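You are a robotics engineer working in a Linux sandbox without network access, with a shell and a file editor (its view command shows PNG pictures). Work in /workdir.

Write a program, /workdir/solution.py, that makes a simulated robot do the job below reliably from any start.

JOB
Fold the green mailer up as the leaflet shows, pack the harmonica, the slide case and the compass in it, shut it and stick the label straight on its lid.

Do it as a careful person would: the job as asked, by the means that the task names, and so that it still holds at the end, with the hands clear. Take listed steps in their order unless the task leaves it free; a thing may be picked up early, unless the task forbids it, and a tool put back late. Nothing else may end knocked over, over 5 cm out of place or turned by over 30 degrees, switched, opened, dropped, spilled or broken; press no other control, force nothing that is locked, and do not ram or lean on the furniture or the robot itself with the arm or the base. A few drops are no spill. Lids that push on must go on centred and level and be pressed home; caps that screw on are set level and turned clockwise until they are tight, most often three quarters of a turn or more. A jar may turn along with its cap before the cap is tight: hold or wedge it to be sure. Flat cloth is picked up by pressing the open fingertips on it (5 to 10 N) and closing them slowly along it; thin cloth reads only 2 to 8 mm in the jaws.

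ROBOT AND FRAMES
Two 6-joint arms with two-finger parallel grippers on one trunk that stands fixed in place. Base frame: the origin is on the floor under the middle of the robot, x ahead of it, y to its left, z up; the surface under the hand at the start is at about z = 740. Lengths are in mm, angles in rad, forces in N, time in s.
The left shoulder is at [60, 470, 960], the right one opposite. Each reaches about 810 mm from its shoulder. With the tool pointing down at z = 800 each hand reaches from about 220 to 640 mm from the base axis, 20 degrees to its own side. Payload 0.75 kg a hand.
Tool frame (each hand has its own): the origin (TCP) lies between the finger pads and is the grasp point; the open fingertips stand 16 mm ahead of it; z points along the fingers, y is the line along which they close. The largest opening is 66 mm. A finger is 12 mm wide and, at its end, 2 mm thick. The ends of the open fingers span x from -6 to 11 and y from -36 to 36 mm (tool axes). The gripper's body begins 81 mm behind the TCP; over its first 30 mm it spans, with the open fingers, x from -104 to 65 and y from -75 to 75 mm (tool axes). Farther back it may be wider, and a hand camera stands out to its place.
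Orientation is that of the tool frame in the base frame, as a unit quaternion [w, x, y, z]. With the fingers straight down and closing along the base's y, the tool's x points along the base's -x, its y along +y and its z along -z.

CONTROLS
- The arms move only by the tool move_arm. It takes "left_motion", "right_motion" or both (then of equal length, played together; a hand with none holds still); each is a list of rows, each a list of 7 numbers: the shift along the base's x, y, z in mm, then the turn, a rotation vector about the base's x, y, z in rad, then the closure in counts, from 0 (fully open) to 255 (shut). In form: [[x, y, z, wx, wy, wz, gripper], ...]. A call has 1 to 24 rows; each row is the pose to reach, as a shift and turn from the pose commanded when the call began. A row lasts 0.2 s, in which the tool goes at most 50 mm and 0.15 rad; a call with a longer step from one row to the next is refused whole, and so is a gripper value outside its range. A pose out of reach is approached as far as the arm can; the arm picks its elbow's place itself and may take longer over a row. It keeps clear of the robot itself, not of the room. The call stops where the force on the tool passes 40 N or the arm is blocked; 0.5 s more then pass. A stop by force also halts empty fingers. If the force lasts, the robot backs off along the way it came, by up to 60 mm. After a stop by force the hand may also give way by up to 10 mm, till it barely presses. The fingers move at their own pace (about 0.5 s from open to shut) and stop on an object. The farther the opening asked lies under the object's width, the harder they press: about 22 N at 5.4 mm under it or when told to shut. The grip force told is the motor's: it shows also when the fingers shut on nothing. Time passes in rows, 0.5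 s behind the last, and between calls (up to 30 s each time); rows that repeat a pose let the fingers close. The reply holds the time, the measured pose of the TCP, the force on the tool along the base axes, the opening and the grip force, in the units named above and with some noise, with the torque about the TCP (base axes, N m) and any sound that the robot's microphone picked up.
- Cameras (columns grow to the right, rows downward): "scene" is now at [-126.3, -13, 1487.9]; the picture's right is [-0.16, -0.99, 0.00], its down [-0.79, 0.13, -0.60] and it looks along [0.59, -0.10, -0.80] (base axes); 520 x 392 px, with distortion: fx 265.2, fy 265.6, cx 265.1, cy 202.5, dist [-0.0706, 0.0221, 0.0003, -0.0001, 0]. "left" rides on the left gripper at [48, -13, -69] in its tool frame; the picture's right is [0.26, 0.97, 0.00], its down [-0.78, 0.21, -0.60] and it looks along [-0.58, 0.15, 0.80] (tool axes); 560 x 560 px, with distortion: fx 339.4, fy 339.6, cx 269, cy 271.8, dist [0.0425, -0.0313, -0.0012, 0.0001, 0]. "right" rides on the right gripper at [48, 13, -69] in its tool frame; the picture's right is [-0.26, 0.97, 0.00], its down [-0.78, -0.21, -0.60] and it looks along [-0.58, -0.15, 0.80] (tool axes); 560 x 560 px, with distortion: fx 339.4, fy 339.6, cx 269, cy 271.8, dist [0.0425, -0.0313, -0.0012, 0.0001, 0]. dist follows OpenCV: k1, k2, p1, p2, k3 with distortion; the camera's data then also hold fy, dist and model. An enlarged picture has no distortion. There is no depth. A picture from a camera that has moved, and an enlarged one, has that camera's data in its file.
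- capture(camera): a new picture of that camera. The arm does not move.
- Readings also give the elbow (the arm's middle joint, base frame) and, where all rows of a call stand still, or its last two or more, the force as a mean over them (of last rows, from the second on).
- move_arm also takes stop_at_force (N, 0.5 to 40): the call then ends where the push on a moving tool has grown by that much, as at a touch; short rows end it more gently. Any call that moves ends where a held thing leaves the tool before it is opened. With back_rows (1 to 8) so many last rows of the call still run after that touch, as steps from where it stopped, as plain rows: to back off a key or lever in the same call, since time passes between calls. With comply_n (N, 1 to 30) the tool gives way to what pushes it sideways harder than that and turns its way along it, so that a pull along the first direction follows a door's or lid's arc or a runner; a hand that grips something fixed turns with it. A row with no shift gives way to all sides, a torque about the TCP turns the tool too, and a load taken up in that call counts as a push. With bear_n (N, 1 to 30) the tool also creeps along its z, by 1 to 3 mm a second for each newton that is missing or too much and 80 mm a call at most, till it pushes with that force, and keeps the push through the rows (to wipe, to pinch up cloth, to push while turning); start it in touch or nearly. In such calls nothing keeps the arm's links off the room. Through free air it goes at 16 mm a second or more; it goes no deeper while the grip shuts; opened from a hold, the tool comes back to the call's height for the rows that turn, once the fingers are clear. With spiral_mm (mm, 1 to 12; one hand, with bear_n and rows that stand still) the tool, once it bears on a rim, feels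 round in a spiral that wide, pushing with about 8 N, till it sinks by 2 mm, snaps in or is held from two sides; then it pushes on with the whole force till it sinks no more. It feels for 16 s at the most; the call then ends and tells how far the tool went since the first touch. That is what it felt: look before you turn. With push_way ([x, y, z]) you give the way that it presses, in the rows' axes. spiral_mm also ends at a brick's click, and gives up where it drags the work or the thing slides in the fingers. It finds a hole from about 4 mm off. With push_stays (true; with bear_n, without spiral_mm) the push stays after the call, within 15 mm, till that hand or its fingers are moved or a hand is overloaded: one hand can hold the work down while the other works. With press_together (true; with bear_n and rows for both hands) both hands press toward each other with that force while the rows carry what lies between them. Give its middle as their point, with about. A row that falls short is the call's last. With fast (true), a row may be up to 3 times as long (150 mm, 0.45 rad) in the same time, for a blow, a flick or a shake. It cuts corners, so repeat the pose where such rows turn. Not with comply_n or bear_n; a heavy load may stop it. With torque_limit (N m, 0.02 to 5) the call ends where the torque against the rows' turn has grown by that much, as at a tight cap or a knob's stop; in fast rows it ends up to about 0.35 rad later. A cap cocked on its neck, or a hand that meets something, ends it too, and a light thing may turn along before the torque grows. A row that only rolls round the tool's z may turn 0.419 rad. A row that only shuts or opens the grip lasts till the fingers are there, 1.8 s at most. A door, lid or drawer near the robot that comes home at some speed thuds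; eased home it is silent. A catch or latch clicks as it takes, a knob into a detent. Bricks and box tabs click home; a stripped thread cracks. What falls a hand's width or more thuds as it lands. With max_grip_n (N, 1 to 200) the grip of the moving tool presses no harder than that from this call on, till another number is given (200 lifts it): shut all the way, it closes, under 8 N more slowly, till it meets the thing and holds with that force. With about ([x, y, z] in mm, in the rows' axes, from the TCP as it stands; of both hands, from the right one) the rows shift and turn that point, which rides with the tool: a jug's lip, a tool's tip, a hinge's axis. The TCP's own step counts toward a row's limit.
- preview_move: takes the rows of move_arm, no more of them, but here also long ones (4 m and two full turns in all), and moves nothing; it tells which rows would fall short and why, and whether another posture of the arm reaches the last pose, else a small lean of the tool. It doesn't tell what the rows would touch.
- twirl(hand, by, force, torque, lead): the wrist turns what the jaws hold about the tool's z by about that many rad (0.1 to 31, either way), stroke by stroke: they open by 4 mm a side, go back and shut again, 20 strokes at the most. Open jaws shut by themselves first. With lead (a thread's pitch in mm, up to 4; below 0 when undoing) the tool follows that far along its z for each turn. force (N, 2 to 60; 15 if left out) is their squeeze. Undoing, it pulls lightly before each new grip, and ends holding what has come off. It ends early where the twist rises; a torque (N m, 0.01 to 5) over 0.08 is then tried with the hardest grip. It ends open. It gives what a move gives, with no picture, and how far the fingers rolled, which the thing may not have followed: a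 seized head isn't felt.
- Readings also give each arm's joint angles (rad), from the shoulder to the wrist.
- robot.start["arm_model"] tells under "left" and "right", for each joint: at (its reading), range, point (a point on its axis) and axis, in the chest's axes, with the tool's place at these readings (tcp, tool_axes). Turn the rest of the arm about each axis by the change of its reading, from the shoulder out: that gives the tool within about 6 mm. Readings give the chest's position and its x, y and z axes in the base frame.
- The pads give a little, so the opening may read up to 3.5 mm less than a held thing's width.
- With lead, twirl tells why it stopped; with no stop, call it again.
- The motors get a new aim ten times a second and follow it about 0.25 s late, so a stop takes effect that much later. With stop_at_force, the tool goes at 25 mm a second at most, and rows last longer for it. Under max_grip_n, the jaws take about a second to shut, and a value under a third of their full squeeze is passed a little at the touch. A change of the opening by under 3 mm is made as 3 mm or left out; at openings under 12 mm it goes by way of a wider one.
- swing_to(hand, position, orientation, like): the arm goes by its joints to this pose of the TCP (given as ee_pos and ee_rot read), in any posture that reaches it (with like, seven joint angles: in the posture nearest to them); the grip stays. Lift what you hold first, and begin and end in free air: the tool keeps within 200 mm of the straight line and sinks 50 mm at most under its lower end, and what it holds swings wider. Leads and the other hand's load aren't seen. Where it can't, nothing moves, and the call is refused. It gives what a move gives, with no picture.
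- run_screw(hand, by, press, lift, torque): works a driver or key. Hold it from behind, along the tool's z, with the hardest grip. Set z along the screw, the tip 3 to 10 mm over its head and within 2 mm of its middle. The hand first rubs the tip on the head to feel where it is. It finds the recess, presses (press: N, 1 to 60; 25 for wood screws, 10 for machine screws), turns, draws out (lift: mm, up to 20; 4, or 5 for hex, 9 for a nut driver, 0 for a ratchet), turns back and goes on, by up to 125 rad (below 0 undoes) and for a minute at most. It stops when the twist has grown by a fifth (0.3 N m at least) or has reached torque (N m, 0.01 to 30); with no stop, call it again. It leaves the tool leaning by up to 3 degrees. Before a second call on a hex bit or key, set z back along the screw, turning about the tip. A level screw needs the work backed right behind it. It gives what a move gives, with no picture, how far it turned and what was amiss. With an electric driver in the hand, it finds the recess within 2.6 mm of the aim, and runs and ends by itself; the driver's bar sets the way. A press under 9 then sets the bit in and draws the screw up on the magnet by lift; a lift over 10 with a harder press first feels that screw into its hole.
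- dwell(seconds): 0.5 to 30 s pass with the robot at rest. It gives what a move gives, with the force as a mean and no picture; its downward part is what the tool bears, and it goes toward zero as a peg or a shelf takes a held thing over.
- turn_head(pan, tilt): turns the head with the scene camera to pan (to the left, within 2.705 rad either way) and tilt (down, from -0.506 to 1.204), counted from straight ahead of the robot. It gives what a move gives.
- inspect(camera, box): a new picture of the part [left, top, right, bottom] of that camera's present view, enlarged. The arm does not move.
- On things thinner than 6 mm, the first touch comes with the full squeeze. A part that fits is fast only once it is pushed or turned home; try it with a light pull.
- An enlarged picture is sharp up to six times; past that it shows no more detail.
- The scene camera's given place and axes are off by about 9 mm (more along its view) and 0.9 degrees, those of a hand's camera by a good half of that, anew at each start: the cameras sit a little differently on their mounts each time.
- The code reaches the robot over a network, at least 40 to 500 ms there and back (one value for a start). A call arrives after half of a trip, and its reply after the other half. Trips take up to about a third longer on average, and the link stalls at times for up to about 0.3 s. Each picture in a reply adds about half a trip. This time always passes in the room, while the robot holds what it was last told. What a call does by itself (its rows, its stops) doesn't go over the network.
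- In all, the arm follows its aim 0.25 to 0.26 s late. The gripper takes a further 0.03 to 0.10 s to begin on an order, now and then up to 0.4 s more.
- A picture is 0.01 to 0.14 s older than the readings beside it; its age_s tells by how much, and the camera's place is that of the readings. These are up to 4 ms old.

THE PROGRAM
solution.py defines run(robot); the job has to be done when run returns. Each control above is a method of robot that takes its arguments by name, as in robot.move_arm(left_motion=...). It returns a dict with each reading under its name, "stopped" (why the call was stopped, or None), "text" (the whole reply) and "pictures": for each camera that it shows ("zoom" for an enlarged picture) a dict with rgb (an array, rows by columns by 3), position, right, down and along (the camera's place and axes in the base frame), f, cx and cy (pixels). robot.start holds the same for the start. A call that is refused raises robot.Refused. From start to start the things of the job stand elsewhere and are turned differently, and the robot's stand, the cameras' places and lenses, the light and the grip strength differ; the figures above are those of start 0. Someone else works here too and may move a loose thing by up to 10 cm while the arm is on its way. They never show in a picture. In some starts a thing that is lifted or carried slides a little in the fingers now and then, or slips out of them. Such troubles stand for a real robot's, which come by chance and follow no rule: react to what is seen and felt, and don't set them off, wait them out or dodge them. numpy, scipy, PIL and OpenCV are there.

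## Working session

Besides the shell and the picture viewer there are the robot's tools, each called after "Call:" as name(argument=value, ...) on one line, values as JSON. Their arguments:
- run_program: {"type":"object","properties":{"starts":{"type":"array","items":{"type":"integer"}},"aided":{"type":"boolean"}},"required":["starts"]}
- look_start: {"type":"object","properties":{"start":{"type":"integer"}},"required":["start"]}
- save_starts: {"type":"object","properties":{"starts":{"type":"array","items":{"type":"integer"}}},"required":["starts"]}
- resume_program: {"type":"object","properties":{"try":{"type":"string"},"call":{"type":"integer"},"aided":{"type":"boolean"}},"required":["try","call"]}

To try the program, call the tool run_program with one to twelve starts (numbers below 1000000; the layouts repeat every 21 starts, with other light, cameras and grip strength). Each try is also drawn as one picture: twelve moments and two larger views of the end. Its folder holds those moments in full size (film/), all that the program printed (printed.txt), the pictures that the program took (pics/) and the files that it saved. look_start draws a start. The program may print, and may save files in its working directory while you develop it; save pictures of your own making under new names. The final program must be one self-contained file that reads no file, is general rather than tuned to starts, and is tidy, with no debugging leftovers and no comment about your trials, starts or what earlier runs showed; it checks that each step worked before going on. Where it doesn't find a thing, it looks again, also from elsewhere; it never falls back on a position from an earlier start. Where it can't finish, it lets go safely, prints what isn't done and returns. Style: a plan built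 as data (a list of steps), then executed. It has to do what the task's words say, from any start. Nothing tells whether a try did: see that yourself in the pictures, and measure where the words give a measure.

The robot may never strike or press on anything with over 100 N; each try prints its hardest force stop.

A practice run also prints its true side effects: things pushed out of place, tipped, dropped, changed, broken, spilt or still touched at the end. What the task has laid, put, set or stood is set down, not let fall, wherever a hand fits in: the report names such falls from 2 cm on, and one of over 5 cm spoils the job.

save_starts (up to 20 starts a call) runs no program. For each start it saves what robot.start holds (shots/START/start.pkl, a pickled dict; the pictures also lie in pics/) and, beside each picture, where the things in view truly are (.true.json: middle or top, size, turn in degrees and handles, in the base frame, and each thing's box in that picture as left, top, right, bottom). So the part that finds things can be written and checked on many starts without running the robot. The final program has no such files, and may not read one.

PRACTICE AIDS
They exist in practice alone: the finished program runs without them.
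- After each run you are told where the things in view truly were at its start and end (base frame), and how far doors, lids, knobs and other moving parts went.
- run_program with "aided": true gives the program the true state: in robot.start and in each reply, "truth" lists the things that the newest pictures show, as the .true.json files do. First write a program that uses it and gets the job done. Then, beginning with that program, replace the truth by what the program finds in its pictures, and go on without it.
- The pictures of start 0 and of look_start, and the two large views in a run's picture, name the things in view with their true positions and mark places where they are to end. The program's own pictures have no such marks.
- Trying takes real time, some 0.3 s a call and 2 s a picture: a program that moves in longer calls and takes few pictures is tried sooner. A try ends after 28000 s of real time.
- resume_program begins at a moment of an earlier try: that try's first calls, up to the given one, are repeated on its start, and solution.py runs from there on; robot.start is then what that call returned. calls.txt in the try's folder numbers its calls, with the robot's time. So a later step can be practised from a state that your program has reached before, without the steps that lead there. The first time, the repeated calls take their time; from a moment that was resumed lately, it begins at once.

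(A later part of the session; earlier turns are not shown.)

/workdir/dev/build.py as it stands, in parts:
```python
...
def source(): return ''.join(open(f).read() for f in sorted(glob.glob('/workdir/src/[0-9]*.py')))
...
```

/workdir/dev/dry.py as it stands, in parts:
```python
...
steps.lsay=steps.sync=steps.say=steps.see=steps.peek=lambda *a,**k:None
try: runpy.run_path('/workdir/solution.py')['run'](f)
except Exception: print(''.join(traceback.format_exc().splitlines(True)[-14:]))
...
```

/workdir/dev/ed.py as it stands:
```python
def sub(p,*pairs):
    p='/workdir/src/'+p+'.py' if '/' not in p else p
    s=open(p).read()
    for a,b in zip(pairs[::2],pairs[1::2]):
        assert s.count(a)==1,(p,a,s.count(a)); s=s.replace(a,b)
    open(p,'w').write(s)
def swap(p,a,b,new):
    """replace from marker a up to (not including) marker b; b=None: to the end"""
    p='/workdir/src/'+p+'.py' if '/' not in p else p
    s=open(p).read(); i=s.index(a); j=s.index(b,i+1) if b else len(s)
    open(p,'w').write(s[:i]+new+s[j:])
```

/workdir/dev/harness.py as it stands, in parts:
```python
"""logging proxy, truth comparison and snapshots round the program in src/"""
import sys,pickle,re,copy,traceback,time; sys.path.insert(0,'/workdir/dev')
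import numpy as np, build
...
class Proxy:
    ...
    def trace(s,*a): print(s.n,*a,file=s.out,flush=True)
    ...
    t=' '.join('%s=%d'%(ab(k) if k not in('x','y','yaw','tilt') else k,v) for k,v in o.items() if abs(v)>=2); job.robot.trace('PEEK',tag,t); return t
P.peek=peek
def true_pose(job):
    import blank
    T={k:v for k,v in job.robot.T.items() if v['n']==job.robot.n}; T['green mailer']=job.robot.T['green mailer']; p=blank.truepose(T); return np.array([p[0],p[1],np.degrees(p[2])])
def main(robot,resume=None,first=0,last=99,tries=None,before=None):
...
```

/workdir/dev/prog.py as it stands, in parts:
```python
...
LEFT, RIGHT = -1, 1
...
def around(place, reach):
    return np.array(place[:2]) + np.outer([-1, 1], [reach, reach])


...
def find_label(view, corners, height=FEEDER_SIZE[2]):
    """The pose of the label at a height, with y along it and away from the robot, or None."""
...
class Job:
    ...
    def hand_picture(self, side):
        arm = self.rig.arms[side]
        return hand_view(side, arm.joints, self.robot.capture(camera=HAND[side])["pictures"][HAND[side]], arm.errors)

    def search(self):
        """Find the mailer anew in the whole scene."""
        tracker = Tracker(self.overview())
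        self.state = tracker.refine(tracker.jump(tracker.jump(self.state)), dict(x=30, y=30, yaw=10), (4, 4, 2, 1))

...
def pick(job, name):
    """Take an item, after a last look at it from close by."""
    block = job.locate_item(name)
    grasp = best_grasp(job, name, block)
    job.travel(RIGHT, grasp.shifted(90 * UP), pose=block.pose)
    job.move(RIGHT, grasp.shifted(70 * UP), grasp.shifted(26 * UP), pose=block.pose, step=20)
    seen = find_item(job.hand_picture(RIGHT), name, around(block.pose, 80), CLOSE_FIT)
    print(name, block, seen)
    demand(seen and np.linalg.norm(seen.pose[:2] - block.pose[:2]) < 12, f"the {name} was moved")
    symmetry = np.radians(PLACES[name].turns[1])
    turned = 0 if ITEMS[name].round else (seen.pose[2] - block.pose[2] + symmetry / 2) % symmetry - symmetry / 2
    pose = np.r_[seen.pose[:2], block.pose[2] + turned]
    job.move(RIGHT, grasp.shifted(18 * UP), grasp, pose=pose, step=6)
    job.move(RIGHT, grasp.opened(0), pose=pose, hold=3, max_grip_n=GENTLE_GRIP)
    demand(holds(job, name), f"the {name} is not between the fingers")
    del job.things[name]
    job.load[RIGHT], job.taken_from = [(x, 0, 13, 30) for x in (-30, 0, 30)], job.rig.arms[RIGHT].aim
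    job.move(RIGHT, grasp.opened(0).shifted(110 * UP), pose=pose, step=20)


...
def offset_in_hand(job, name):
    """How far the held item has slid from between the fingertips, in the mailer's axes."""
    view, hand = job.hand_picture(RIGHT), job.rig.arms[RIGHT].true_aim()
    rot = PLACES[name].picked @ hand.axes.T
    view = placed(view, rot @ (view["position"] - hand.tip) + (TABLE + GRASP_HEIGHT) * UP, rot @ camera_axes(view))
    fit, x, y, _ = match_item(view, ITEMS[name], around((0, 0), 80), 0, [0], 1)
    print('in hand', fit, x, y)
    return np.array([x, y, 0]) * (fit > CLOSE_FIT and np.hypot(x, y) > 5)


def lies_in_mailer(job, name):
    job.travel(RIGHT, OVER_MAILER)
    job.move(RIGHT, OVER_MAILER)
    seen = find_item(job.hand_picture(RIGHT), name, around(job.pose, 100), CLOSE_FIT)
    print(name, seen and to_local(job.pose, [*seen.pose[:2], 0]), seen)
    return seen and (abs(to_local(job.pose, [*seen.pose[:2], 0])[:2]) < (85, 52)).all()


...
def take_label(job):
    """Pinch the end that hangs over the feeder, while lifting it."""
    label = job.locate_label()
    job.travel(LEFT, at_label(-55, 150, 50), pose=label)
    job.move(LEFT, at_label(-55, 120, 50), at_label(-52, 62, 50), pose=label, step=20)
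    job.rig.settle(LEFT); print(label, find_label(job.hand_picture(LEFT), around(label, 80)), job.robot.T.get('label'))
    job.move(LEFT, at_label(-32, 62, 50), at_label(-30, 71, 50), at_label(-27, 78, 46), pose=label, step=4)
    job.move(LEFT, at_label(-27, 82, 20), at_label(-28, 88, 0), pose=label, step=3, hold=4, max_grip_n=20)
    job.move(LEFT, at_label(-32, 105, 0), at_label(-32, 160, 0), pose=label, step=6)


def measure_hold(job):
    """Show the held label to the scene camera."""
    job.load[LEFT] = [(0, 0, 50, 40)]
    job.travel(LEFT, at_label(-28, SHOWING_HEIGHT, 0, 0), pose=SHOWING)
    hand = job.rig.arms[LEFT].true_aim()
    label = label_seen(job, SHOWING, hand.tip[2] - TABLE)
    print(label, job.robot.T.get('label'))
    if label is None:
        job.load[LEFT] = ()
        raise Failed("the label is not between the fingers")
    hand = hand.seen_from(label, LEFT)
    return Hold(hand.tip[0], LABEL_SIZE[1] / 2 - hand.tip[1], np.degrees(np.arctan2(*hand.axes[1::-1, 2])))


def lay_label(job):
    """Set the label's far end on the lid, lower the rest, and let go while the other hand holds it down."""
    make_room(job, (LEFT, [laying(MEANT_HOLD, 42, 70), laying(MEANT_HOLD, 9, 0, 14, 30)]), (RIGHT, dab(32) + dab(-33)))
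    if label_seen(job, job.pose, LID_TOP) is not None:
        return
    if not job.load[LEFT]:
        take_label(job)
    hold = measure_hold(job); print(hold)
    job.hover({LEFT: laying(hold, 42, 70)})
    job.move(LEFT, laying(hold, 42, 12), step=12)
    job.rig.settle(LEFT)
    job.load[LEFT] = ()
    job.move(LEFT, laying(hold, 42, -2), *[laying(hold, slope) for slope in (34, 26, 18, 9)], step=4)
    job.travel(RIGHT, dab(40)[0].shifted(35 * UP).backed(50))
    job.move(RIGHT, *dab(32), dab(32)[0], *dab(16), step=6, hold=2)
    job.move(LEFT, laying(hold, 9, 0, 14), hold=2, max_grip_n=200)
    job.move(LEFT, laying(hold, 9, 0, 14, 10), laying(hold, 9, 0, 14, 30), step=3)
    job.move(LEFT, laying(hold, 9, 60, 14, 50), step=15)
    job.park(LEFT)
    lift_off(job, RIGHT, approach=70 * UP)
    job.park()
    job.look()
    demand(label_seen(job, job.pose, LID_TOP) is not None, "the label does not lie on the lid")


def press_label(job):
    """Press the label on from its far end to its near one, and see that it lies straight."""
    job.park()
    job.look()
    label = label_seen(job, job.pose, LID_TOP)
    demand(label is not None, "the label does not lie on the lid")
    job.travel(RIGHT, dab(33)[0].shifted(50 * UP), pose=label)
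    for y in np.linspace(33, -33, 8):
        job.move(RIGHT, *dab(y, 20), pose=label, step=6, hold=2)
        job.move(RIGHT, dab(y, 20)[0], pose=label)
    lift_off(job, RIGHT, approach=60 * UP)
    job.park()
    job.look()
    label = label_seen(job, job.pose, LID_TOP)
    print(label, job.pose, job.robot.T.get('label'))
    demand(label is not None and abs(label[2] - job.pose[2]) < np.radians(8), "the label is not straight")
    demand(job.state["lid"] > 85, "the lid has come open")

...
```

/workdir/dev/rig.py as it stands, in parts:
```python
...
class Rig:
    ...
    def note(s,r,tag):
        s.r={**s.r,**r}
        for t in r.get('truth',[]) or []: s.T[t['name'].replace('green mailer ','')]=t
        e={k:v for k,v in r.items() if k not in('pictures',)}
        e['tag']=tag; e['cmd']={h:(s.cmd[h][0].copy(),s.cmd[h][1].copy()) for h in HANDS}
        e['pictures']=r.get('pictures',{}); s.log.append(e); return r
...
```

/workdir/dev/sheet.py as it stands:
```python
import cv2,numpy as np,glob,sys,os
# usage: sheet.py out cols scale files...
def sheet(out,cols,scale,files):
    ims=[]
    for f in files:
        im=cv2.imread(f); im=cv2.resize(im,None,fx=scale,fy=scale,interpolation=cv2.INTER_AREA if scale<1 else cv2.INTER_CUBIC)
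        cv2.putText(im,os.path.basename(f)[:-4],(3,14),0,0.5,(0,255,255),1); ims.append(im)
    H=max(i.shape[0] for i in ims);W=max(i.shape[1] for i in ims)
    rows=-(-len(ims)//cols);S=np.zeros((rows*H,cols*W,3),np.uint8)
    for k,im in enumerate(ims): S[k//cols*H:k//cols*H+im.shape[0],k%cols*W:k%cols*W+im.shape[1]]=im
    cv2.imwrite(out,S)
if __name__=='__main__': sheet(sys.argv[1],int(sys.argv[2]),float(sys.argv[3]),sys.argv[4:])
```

Call:
resume_program(try="096_start11", call=519, aided=true)

```text
start 11: the program ran to its end; ended at 1363 s after 161 calls; force stops 0; side effects: none; picture: runs/097_start11/film.png
truly, at the start (base frame, mm): green mailer middle [356.0, -4.0, 741.0], turned -90.0 degrees; harmonica middle [379.0, -297.0, 757.0], turned 5.0 degrees; green mailer inside top [360.0, -4.0, 743.0], turned -90.0 degrees; slide case middle [365.0, -468.0, 756.0], turned 6.0 degrees; compass middle [402.0, -382.0, 756.0], turned -18.0 degrees; label middle [367.0, 372.0, 815.0], turned -97.0 degrees; green mailer front wall middle [271.0, -4.0, 741.0], turned to 0.0 degrees (shut 90.0, open 0.0); green mailer left front ear middle [272.0, 116.0, 741.0], turned to -0.0 degrees (shut 90.0, open 0.0); green mailer left outer wall middle [357.0, 123.0, 741.0], turned to -0.0 degrees (shut 90.0, open 0.0); green mailer right front ear middle [271.0, -123.0, 741.0], turned to -0.0 degrees (shut 90.0, open 0.0); green mailer back wall middle [442.0, -5.0, 741.0], turned to -0.0 degrees (shut 90.0, open 0.0); green mailer right outer wall middle [355.0, -132.0, 741.0], turned to -0.0 degrees (shut 90.0, open 0.0); green mailer left wall top middle [357.0, 156.0, 741.0], turned to 0.0 degrees (shut 90.0, open 0.0); green mailer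 left back ear middle [441.0, 115.0, 741.0], turned to 0.0 degrees (shut 90.0, open 0.0); green mailer right wall top middle [355.0, -164.0, 741.0], turned to 0.0 degrees (shut 90.0, open 0.0); green mailer left inner wall middle [357.0, 187.0, 741.0], turned to 0.0 degrees (shut 90.0, open 0.0)
truly, at the end (base frame, mm): label middle [400.0, -8.0, 799.0], turned -83.0 degrees; label feeder middle [412.0, 366.0, 777.0], turned -97.0 degrees; keepsake board middle [382.0, -382.0, 744.0], turned 2.0 degrees; green mailer right wall top middle [409.0, -105.0, 799.0], turned to 92.9 degrees (shut 90.0, open 0.0); green mailer left wall top middle [387.0, 84.0, 800.0], turned to 80.5 degrees (shut 90.0, open 0.0); green mailer right inner wall middle [408.0, -101.0, 771.0], turned to 86.4 degrees (shut 90.0, open 0.0); green mailer right lid wing middle [408.0, -97.0, 776.0], turned to 89.8 degrees (shut 90.0, open 0.0); green mailer left outer wall middle [387.0, 87.0, 771.0], turned to 89.6 degrees (shut 90.0, open 0.0); green mailer left inner wall middle [387.0, 80.0, 772.0], turned to 98.7 degrees (shut 90.0, open 0.0)
truly, parts that move: green mailer front wall turns from 90 (shut) to 0 (open) degrees: 0 at the start, 0 to 89.5 on the way, 89.4 at the end; green mailer left front ear turns from 90 (shut) to 0 (open) degrees: -0 at the start, -0 to 89.5 on the way, 89.5 at the end; green mailer left outer wall turns from 90 (shut) to 0 (open) degrees: -0 at the start, -0 to 89.6 on the way, 89.6 at the end; green mailer right front ear turns from 90 (shut) to 0 (open) degrees: -0 at the start, -0 to 89.5 on the way, 89.5 at the end; green mailer back wall turns from 90 (shut) to 0 (open) degrees: -0 at the start, -0 to 91.3 on the way, 91 at the end; green mailer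 right outer wall turns from 90 (shut) to 0 (open) degrees: -0 at the start, -0 to 89.5 on the way, 89.5 at the end; green mailer left wall top turns from 90 (shut) to 0 (open) degrees: 0 at the start, 0 to 80.5 on the way, 80.5 at the end; green mailer left back ear turns from 90 (shut) to 0 (open) degrees: 0 at the start, 0 to 89.5 on the way, 89.5 at the end
slide case Block(pose=array([ 423.8, -446.2,    0.1]), size=(54, 54, 17), base=8) Block(pose=array([ 423.3, -445.7,    0.1]), size=(54, 54, 17), base=8)
in hand 0.7637786 -2.0 1.0
slide case [ -31.9  -13.6 -740. ] Block(pose=array([390.1, -89.2,   1.6]), size=(54, 54, 17), base=8)
compass Block(pose=array([ 400.3, -384.7,    0. ]), size=(50, 50, 16), base=8) Block(pose=array([ 401.8, -381.2,    0. ]), size=(50, 50, 16), base=8)
in hand 0.55909985 -1.0 -1.0
compass [  34.9  -13.8 -740. ] Block(pose=array([ 396.3, -155.2,    0. ]), size=(50, 50, 16), base=0)
[365.8 373.   -1.7] [367.8 370.3  -1.7] {'name': 'label', 'centre': [367.0, 372.0, 815.0], 'size': [50.0, 76.0, 0.0], 'yaw': -97.0, 'tilt': 0, 'foot_top_z': [815.0, 816.0], 'n': 627}
[329.5  -3.8  -1.6] {'name': 'label', 'centre': [333.0, -3.0, 975.0], 'size': [50.0, 76.0, 0.0], 'yaw': -90.0, 'tilt': 6, 'foot_top_z': [972.0, 979.0], 'n': 633}
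Hold(aside=np.float64(3.7662394179915264), free=np.float64(65.51376663276454), swivel=np.float64(77.69258430654776))
[399.   -9.3  -1.5] [396.1 -11.5  -1.5] {'name': 'label', 'centre': [400.0, -8.0, 799.0], 'size': [50.0, 76.0, 0.0], 'yaw': -83.0, 'tilt': 2, 'foot_top_z': [797.0, 801.0], 'n': 680}
ok to 18 @680 396,-11,-83.4 d[ 0.9  0.5 -0.4] F=89/? B=91/? L=99/? T=90/? lfe=90/89 lbe=90/? lo=90/89 lr=180/80+-1 lw=93/? rfe=91/89 rbe=94/? ro=90/89 rr=180/92+86 rw=90/89
```

```bash
cd /workdir; grep -E "PEEK|END|click|stopped" runs/097_start11/trace.txt | cut -c1-200
```

```text
544 END 13 pack the slide case True 407,-120,-84.6 d[ 2.3 -0.7  0.4] F=88/89 B=89/89 lfe=90/89 lbe=90/? lo=90/89 lr=180/80+98 lw=93/91 rfe=91/? rbe=94/? ro=90/? rr=180/93+-1 rw=90/89
567 END 14 pack the compass True 407,-119,-84.6 d[ 2.5 -0.3  0.4] F=88/89 B=89/89 lfe=90/? lbe=90/? lo=90/? lr=180/80+-1 lw=93/91 rfe=91/? rbe=94/? ro=90/89 rr=180/93+86 rw=90/89
589 END 15 fold the tuck flap True 407,-119,-84.9 d[ 1.2 -0.3  0.1] F=88/89 B=89/90 T=57/58 lfe=90/? lbe=90/? lo=90/? lr=180/-1+-1 lw=93/? rfe=91/? rbe=94/? ro=90/89 rr=180/93+86 rw=90/89
596 PEEK down rw=89 rt=93 T=98 F=89 L=7 B=90 lw=91 lt=80 li=98 lbe=89 x=409 y=-118 yaw=-85
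598 PEEK grip rw=89 rt=93 T=109 F=89 L=10 B=91 lw=91 lt=80 li=98 lbe=89 x=409 y=-118 yaw=-85
600 PEEK 44 rw=89 rt=93 T=118 F=89 L=44 B=91 lw=91 lt=80 li=98 lfe=89 x=409 y=-118 yaw=-85
602 PEEK 68 rw=89 rt=93 ri=86 T=114 F=89 L=69 B=91 lw=91 lt=80 li=98 x=411 y=-120 yaw=-85
604 PEEK shut rw=89 rt=92 T=88 F=89 L=91 lw=91 lt=80 li=98 lfe=89 lo=89 x=409 y=-121 yaw=-85
608 END 16 shut the lid True 407,-124,-84.0 d[ 3.  -1.1  0. ] F=87/89 B=93/? L=99/91 T=90/88 lfe=90/? lbe=90/? lo=90/? lr=180/-1+-1 lw=93/? rfe=91/89 rbe=94/? ro=90/89 rr=180/92+86 rw=90/89
655 END 17 lay the label on the lid True 397,-12,-83.5 d[ 1.4 -0.1 -0.5] F=88/? B=92/? L=99/? T=90/? lfe=90/89 lbe=90/? lo=90/89 lr=180/80+-1 lw=93/? rfe=91/89 rbe=94/? ro=90/89 rr=180/92+86 rw=90/89
680 END 18 press the label on True 396,-11,-83.4 d[ 0.9  0.5 -0.4] F=89/? B=91/? L=99/? T=90/? lfe=90/89 lbe=90/? lo=90/89 lr=180/80+-1 lw=93/? rfe=91/89 rbe=94/? ro=90/89 rr=180/92+86 rw=90/89
```

View /workdir/runs/097_start11/film.png

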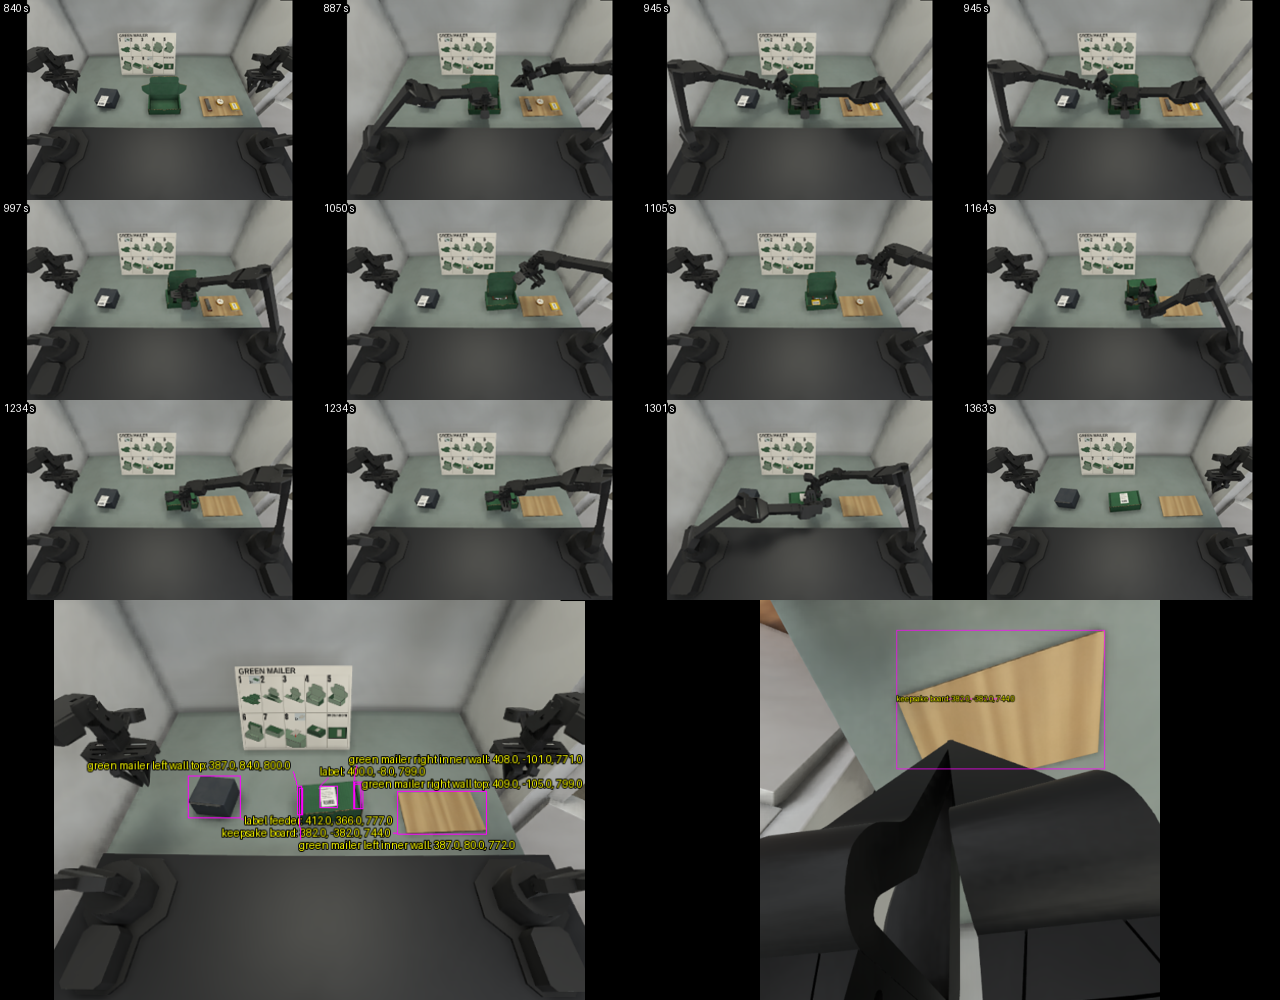

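```bash
cd /workdir; sed -n '/^608 END/,$p' runs/097_start11/trace.txt | grep -v LOOK | cut -c1-170 | head -80; ls runs/097_start11/pics | tail -12; ls runs/097_start11
```

```text
608 END 16 shut the lid True 407,-124,-84.0 d[ 3.  -1.1  0. ] F=87/89 B=93/? L=99/91 T=90/88 lfe=90/? lbe=90/? lo=90/? lr=180/-1+-1 lw=93/? rfe=91/89 rbe=94/? ro=90/89 rr
608 SNAP 17 lay the label on the lid
609 inspect lay_label:1816>make_room:1239>look:986>zoom:968 
612 inspect lay_label:1816>make_room:1248>slide_mailer:1218>press_on:1156>hover:1062>confirm:1056>look:986>zoom:968 
613 1245 lay_label:1816>make_room:1248>slide_mailer:1218>press_on:1157  |r [ 1 -2 63] e[ 0.7 -2.  -0.7] f[0 3 3] w66/0 
614 1248 lay_label:1816>make_room:1248>slide_mailer:1218>press_on:1158  |r [ 1 -1 61] e[ 0.6 -1.1  0.7] f[-1  1 22] w66/0 
615 inspect lay_label:1816>make_room:1248>slide_mailer:1218>press_on:1159>confirm:1056>look:986>zoom:968 
616 1252 lay_label:1816>make_room:1248>slide_mailer:1226  |r [-111    1   62] e[3.4 0.7 1.8] f[12 -6 17] w66/0 
617 1255 lay_label:1816>make_room:1248>slide_mailer:1230>lift_off:1164  |r [  0  -1 131] e[ 0.4 -0.7  1. ] f[ 1  0 -4] w66/0 
620 inspect lay_label:1816>make_room:1239>look:986>zoom:968 
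621 inspect lay_label:1817>label_seen:1786>zoom_on:995>zoom:968 
622 inspect lay_label:1820>take_label:1791>locate_label:1016>scan_table:1001>zoom_on:995>zoom:968 
624 1263 lay_label:1820>take_label:1793  |l [-392  -22   77] e[ 0.  -1.5  1.9] f[1 0 2] w50/0 
625 1265 lay_label:1820>take_label:1794>settle:472  |l [-390  -19   76] e[2.1 1.  0.6] f[-2 -3  3] w50/0 
626 1266 lay_label:1820>take_label:1794>settle:472  |l [-392  -21   74] e[-0.1 -0.9 -1.1] f[0 0 3] w50/0 
627 capture lay_label:1820>take_label:1794>hand_picture:973 
628 1269 lay_label:1820>take_label:1795  |l [-388    3   90] e[-0.5  0.3 -0.6] f[ 0  1 -3] w47/0 
629 1273 lay_label:1820>take_label:1796  |l [-392  -19   86] e[-0.2 -1.4 -1.6] f[ 2  4 -2] w0/23 
630 1276 lay_label:1820>take_label:1797  |l [-392  -22  159] e[ 0.5 -0.8 -1.5] f[ 0  0 -5] w0/23 
633 inspect lay_label:1821>measure_hold:1805>label_seen:1786>zoom_on:995>zoom:968 
635 inspect lay_label:1822>hover:1062>confirm:1056>look:986>zoom:968 
636 1285 lay_label:1823  |l [ -5 -12 112] e[-1.3 -0.9 -2.3] f[2 0 1] w0/23 
637 1286 lay_label:1824>settle:472  |l [ -2 -11 113] e[ 1.4 -0.3 -1.2] f[-10  -3   2] w0/23 
638 1287 lay_label:1824>settle:472  |l [ -4 -11 112] e[ 0.2 -0.1 -2.5] f[14  3 -3] w0/23 
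639 1288 lay_label:1824>settle:472  |l [ -4 -11 113] e[-0.  -0.  -1.6] f[10  2 -3] w0/23 
640 1292 lay_label:1826  |l [ -5 -24  70] e[-0.8  1.6  1.7] f[-2  0  6] w0/23 
643 1301 lay_label:1828  |r [ 2 15 64] e[ 2.3 -0.9  2.7] f[ 5 -3  6] w0/19 
644 1303 lay_label:1828  |r [ 1 16 64] e[0.6 0.1 2.3] f[ 3  0 15] w0/19 
645 1304 lay_label:1829  |l [ -1 -21  76] e[ 2.9 -0.8  2.2] f[ 0  0 -3] w14/0 
646 1307 lay_label:1830  |l [ -4 -51  71] e[-0.3 -0.4 -2.6] f[11  3 -4] w14/0 
647 1309 lay_label:1831  |l [ -2 -71 133] e[ 2.  -0.8 -1. ] f[ 2  1 -3] w14/0 
651 1316 lay_label:1833>lift_off:1164  |r [ -1  15 130] e[-1.2 -0.9 -1.4] f[ 0 -1 -3] w0/19 
654 inspect lay_label:1835>look:986>zoom:968 
655 inspect lay_label:1836>label_seen:1786>zoom_on:995>zoom:968 
655 END 17 lay the label on the lid True 397,-12,-83.5 d[ 1.4 -0.1 -0.5] F=88/? B=92/? L=99/? T=90/? lfe=90/89 lbe=90/? lo=90/89 lr=180/80+-1 lw=93/? rfe=91/89 rbe=94/? r
655 SNAP 18 press the label on
656 inspect press_label:1842>look:986>zoom:968 
657 inspect press_label:1843>label_seen:1786>zoom_on:995>zoom:968 
660 1329 press_label:1847  |r [-2 36 63] e[ 0.5 -0.4  1.2] f[-3  3 15] w0/19 
661 1331 press_label:1848  |r [-2 37 73] e[-0.3  0.6  0.9] f[ 0 -2 -4] w0/20 
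662 1333 press_label:1847  |r [-1 28 63] e[1.2 1.8 1. ] f[-4  8 15] w0/19 
663 1334 press_label:1848  |r [ 0 27 73] e[1.7 0.1 0.3] f[ 1 -1 -4] w0/19 
664 1337 press_label:1847  |r [-2 17 62] e[-0.3 -0.3  0.4] f[-2  3 16] w0/20 
665 1338 press_label:1848  |r [-2 18 71] e[ 0.2  0.5 -1.1] f[ 2 -2 -3] w0/20 
666 1341 press_label:1847  |r [ 0  9 61] e[ 1.8  0.9 -0. ] f[ 3 -2 14] w0/20 
667 1342 press_label:1848  |r [-2  8 74] e[0.  0.7 1.1] f[ 1 -1 -4] w0/20 
668 1344 press_label:1847  |r [ 0 -2 61] e[ 1.6 -0.1 -0.4] f[ 3 -3 13] w0/20 
669 1346 press_label:1848  |r [-1 -2 73] e[ 0.9 -0.5  0.5] f[ 2 -1 -4] w0/20 
670 1348 press_label:1847  |r [  0 -12  61] e[ 1.4 -0.7 -0.6] f[ 2 -2 10] w0/20 
671 1349 press_label:1848  |r [  0 -12  71] e[ 1.3 -0.8 -1.6] f[ 1 -1 -3] w0/20 
672 1352 press_label:1847  |r [ -1 -20  60] e[ 1.2  0.4 -1.1] f[ 2 -1 10] w0/20 
673 1353 press_label:1848  |r [ -2 -20  74] e[-0.6  0.9  1.1] f[ 1  0 -4] w0/20 
674 1356 press_label:1847  |r [ -2 -31  60] e[-0.7 -0.6 -1.4] f[-3  1 10] w0/20 
675 1357 press_label:1848  |r [ -3 -30  73] e[-1.4  0.3  0.1] f[ 1  0 -4] w0/20 
676 1358 press_label:1849>lift_off:1164  |r [ -3 -31 133] e[-1.1 -1.   0.9] f[ 0 -1 -3] w0/20 
679 inspect press_label:1851>look:986>zoom:968 
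680 inspect press_label:1852>label_seen:1786>zoom_on:995>zoom:968 
680 END 18 press the label on True 396,-11,-83.4 d[ 0.9  0.5 -0.4] F=89/? B=91/? L=99/? T=90/? lfe=90/89 lbe=90/? lo=90/89 lr=180/80+-1 lw=93/? rfe=91/89 rbe=94/? ro=90/8
680 SNAP end
718_zoom.json
718_zoom.png
719_zoom.json
719_zoom.png
720_zoom.json
720_zoom.png
721_zoom.json
721_zoom.png
743_zoom.json
743_zoom.png
744_zoom.json
744_zoom.png
calls.txt
film
film.png
log.pkl
pics
printed.txt
snap_519.pkl
snap_544.pkl
snap_567.pkl
snap_589.pkl
snap_608.pkl
snap_655.pkl
snap_680.pkl
solution.py
trace.txt
```

```bash
cd /workdir; ls pics | grep -i leaf; python3 dev/sheet.py pics/a.png 2 1 runs/097_start11/pics/743_zoom.png runs/097_start11/pics/744_zoom.png
```

```text
(no output)
```

View /workdir/pics/a.png

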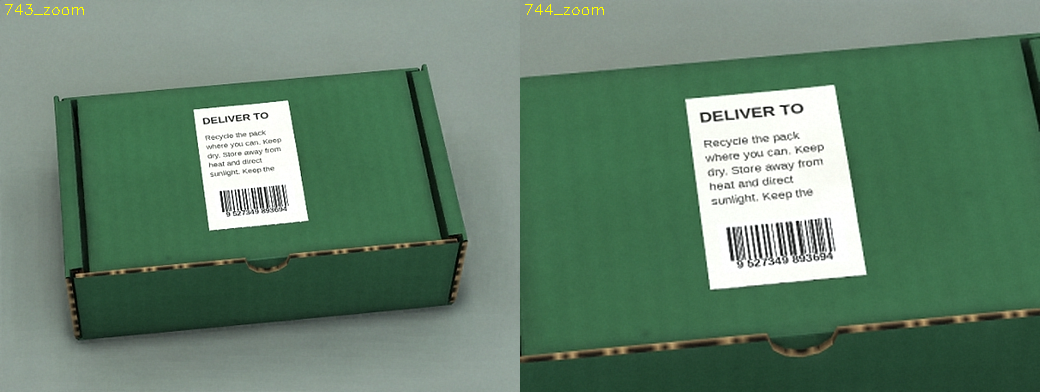

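```bash
cd /workdir; cat dev/build.py
python3 - <<'E'
import sys; sys.path.insert(0,'/workdir/dev')
from ed import *
sub('75_packing',"    print(name, block, seen)\n","    note(job, name, block, seen)\n","    print('in hand', fit, x, y)\n","    note(job, 'in hand', fit, x, y)\n","    print(name, seen and to_local","    note(job, name, seen and to_local")
sub('85_label',"; print(label, find_label(job.hand_picture(LEFT), around(label, 80)), job.robot.T.get('label'))","","    print(label, job.robot.T.get('label'))\n","    note(job, label, job.robot.T.get('label'))\n","; print(hold)","; note(job, hold)","    print(label, job.pose, job.robot.T","    note(job, label, job.pose, job.robot.T")
sub('/workdir/dev/harness.py',"P.peek=peek\n","P.peek=peek\nP.note=lambda job,*a: job.robot.trace('NOTE',*a)\n")
E
cat > dev/final.py <<'E'
"""writes the self-contained solution.py"""
import sys,re; sys.path.insert(0,'/workdir/dev')
import build
s=build.source()
s=re.sub(r'; (peek|note)\(job.*','',s)
s=re.sub(r'\n *(peek|note)\(job.*','',s)
assert not re.search(r'peek|note\(|robot\.T\b',s)
compile(s,'solution.py','exec')
open('/workdir/solution.py','w').write(s); print('solution.py',s.count('\n'),'lines; longest',max(map(len,s.split('\n'))))
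E
python3 dev/build.py; cat > solution.py <<'E'
import sys; sys.path.insert(0,'/workdir/dev')
from harness import *
def run(robot): main(robot)
E
nproc
```

```text
import glob,sys,types,linecache
def source(): return ''.join(open(f).read() for f in sorted(glob.glob('/workdir/src/[0-9]*.py')))
def module(write=True):
    src=source() if write else open('/workdir/dev/prog.py').read()
    if write: open('/workdir/dev/prog.py','w').write(src)
    m=types.ModuleType('prog'); sys.modules['prog']=m; linecache.cache['prog']=(len(src),None,src.splitlines(True),'prog'); exec(compile(src,'prog','exec'),m.__dict__); return m
if __name__=='__main__': module(); print('built',len(source().splitlines()),'lines')
built 1920 lines
2
```

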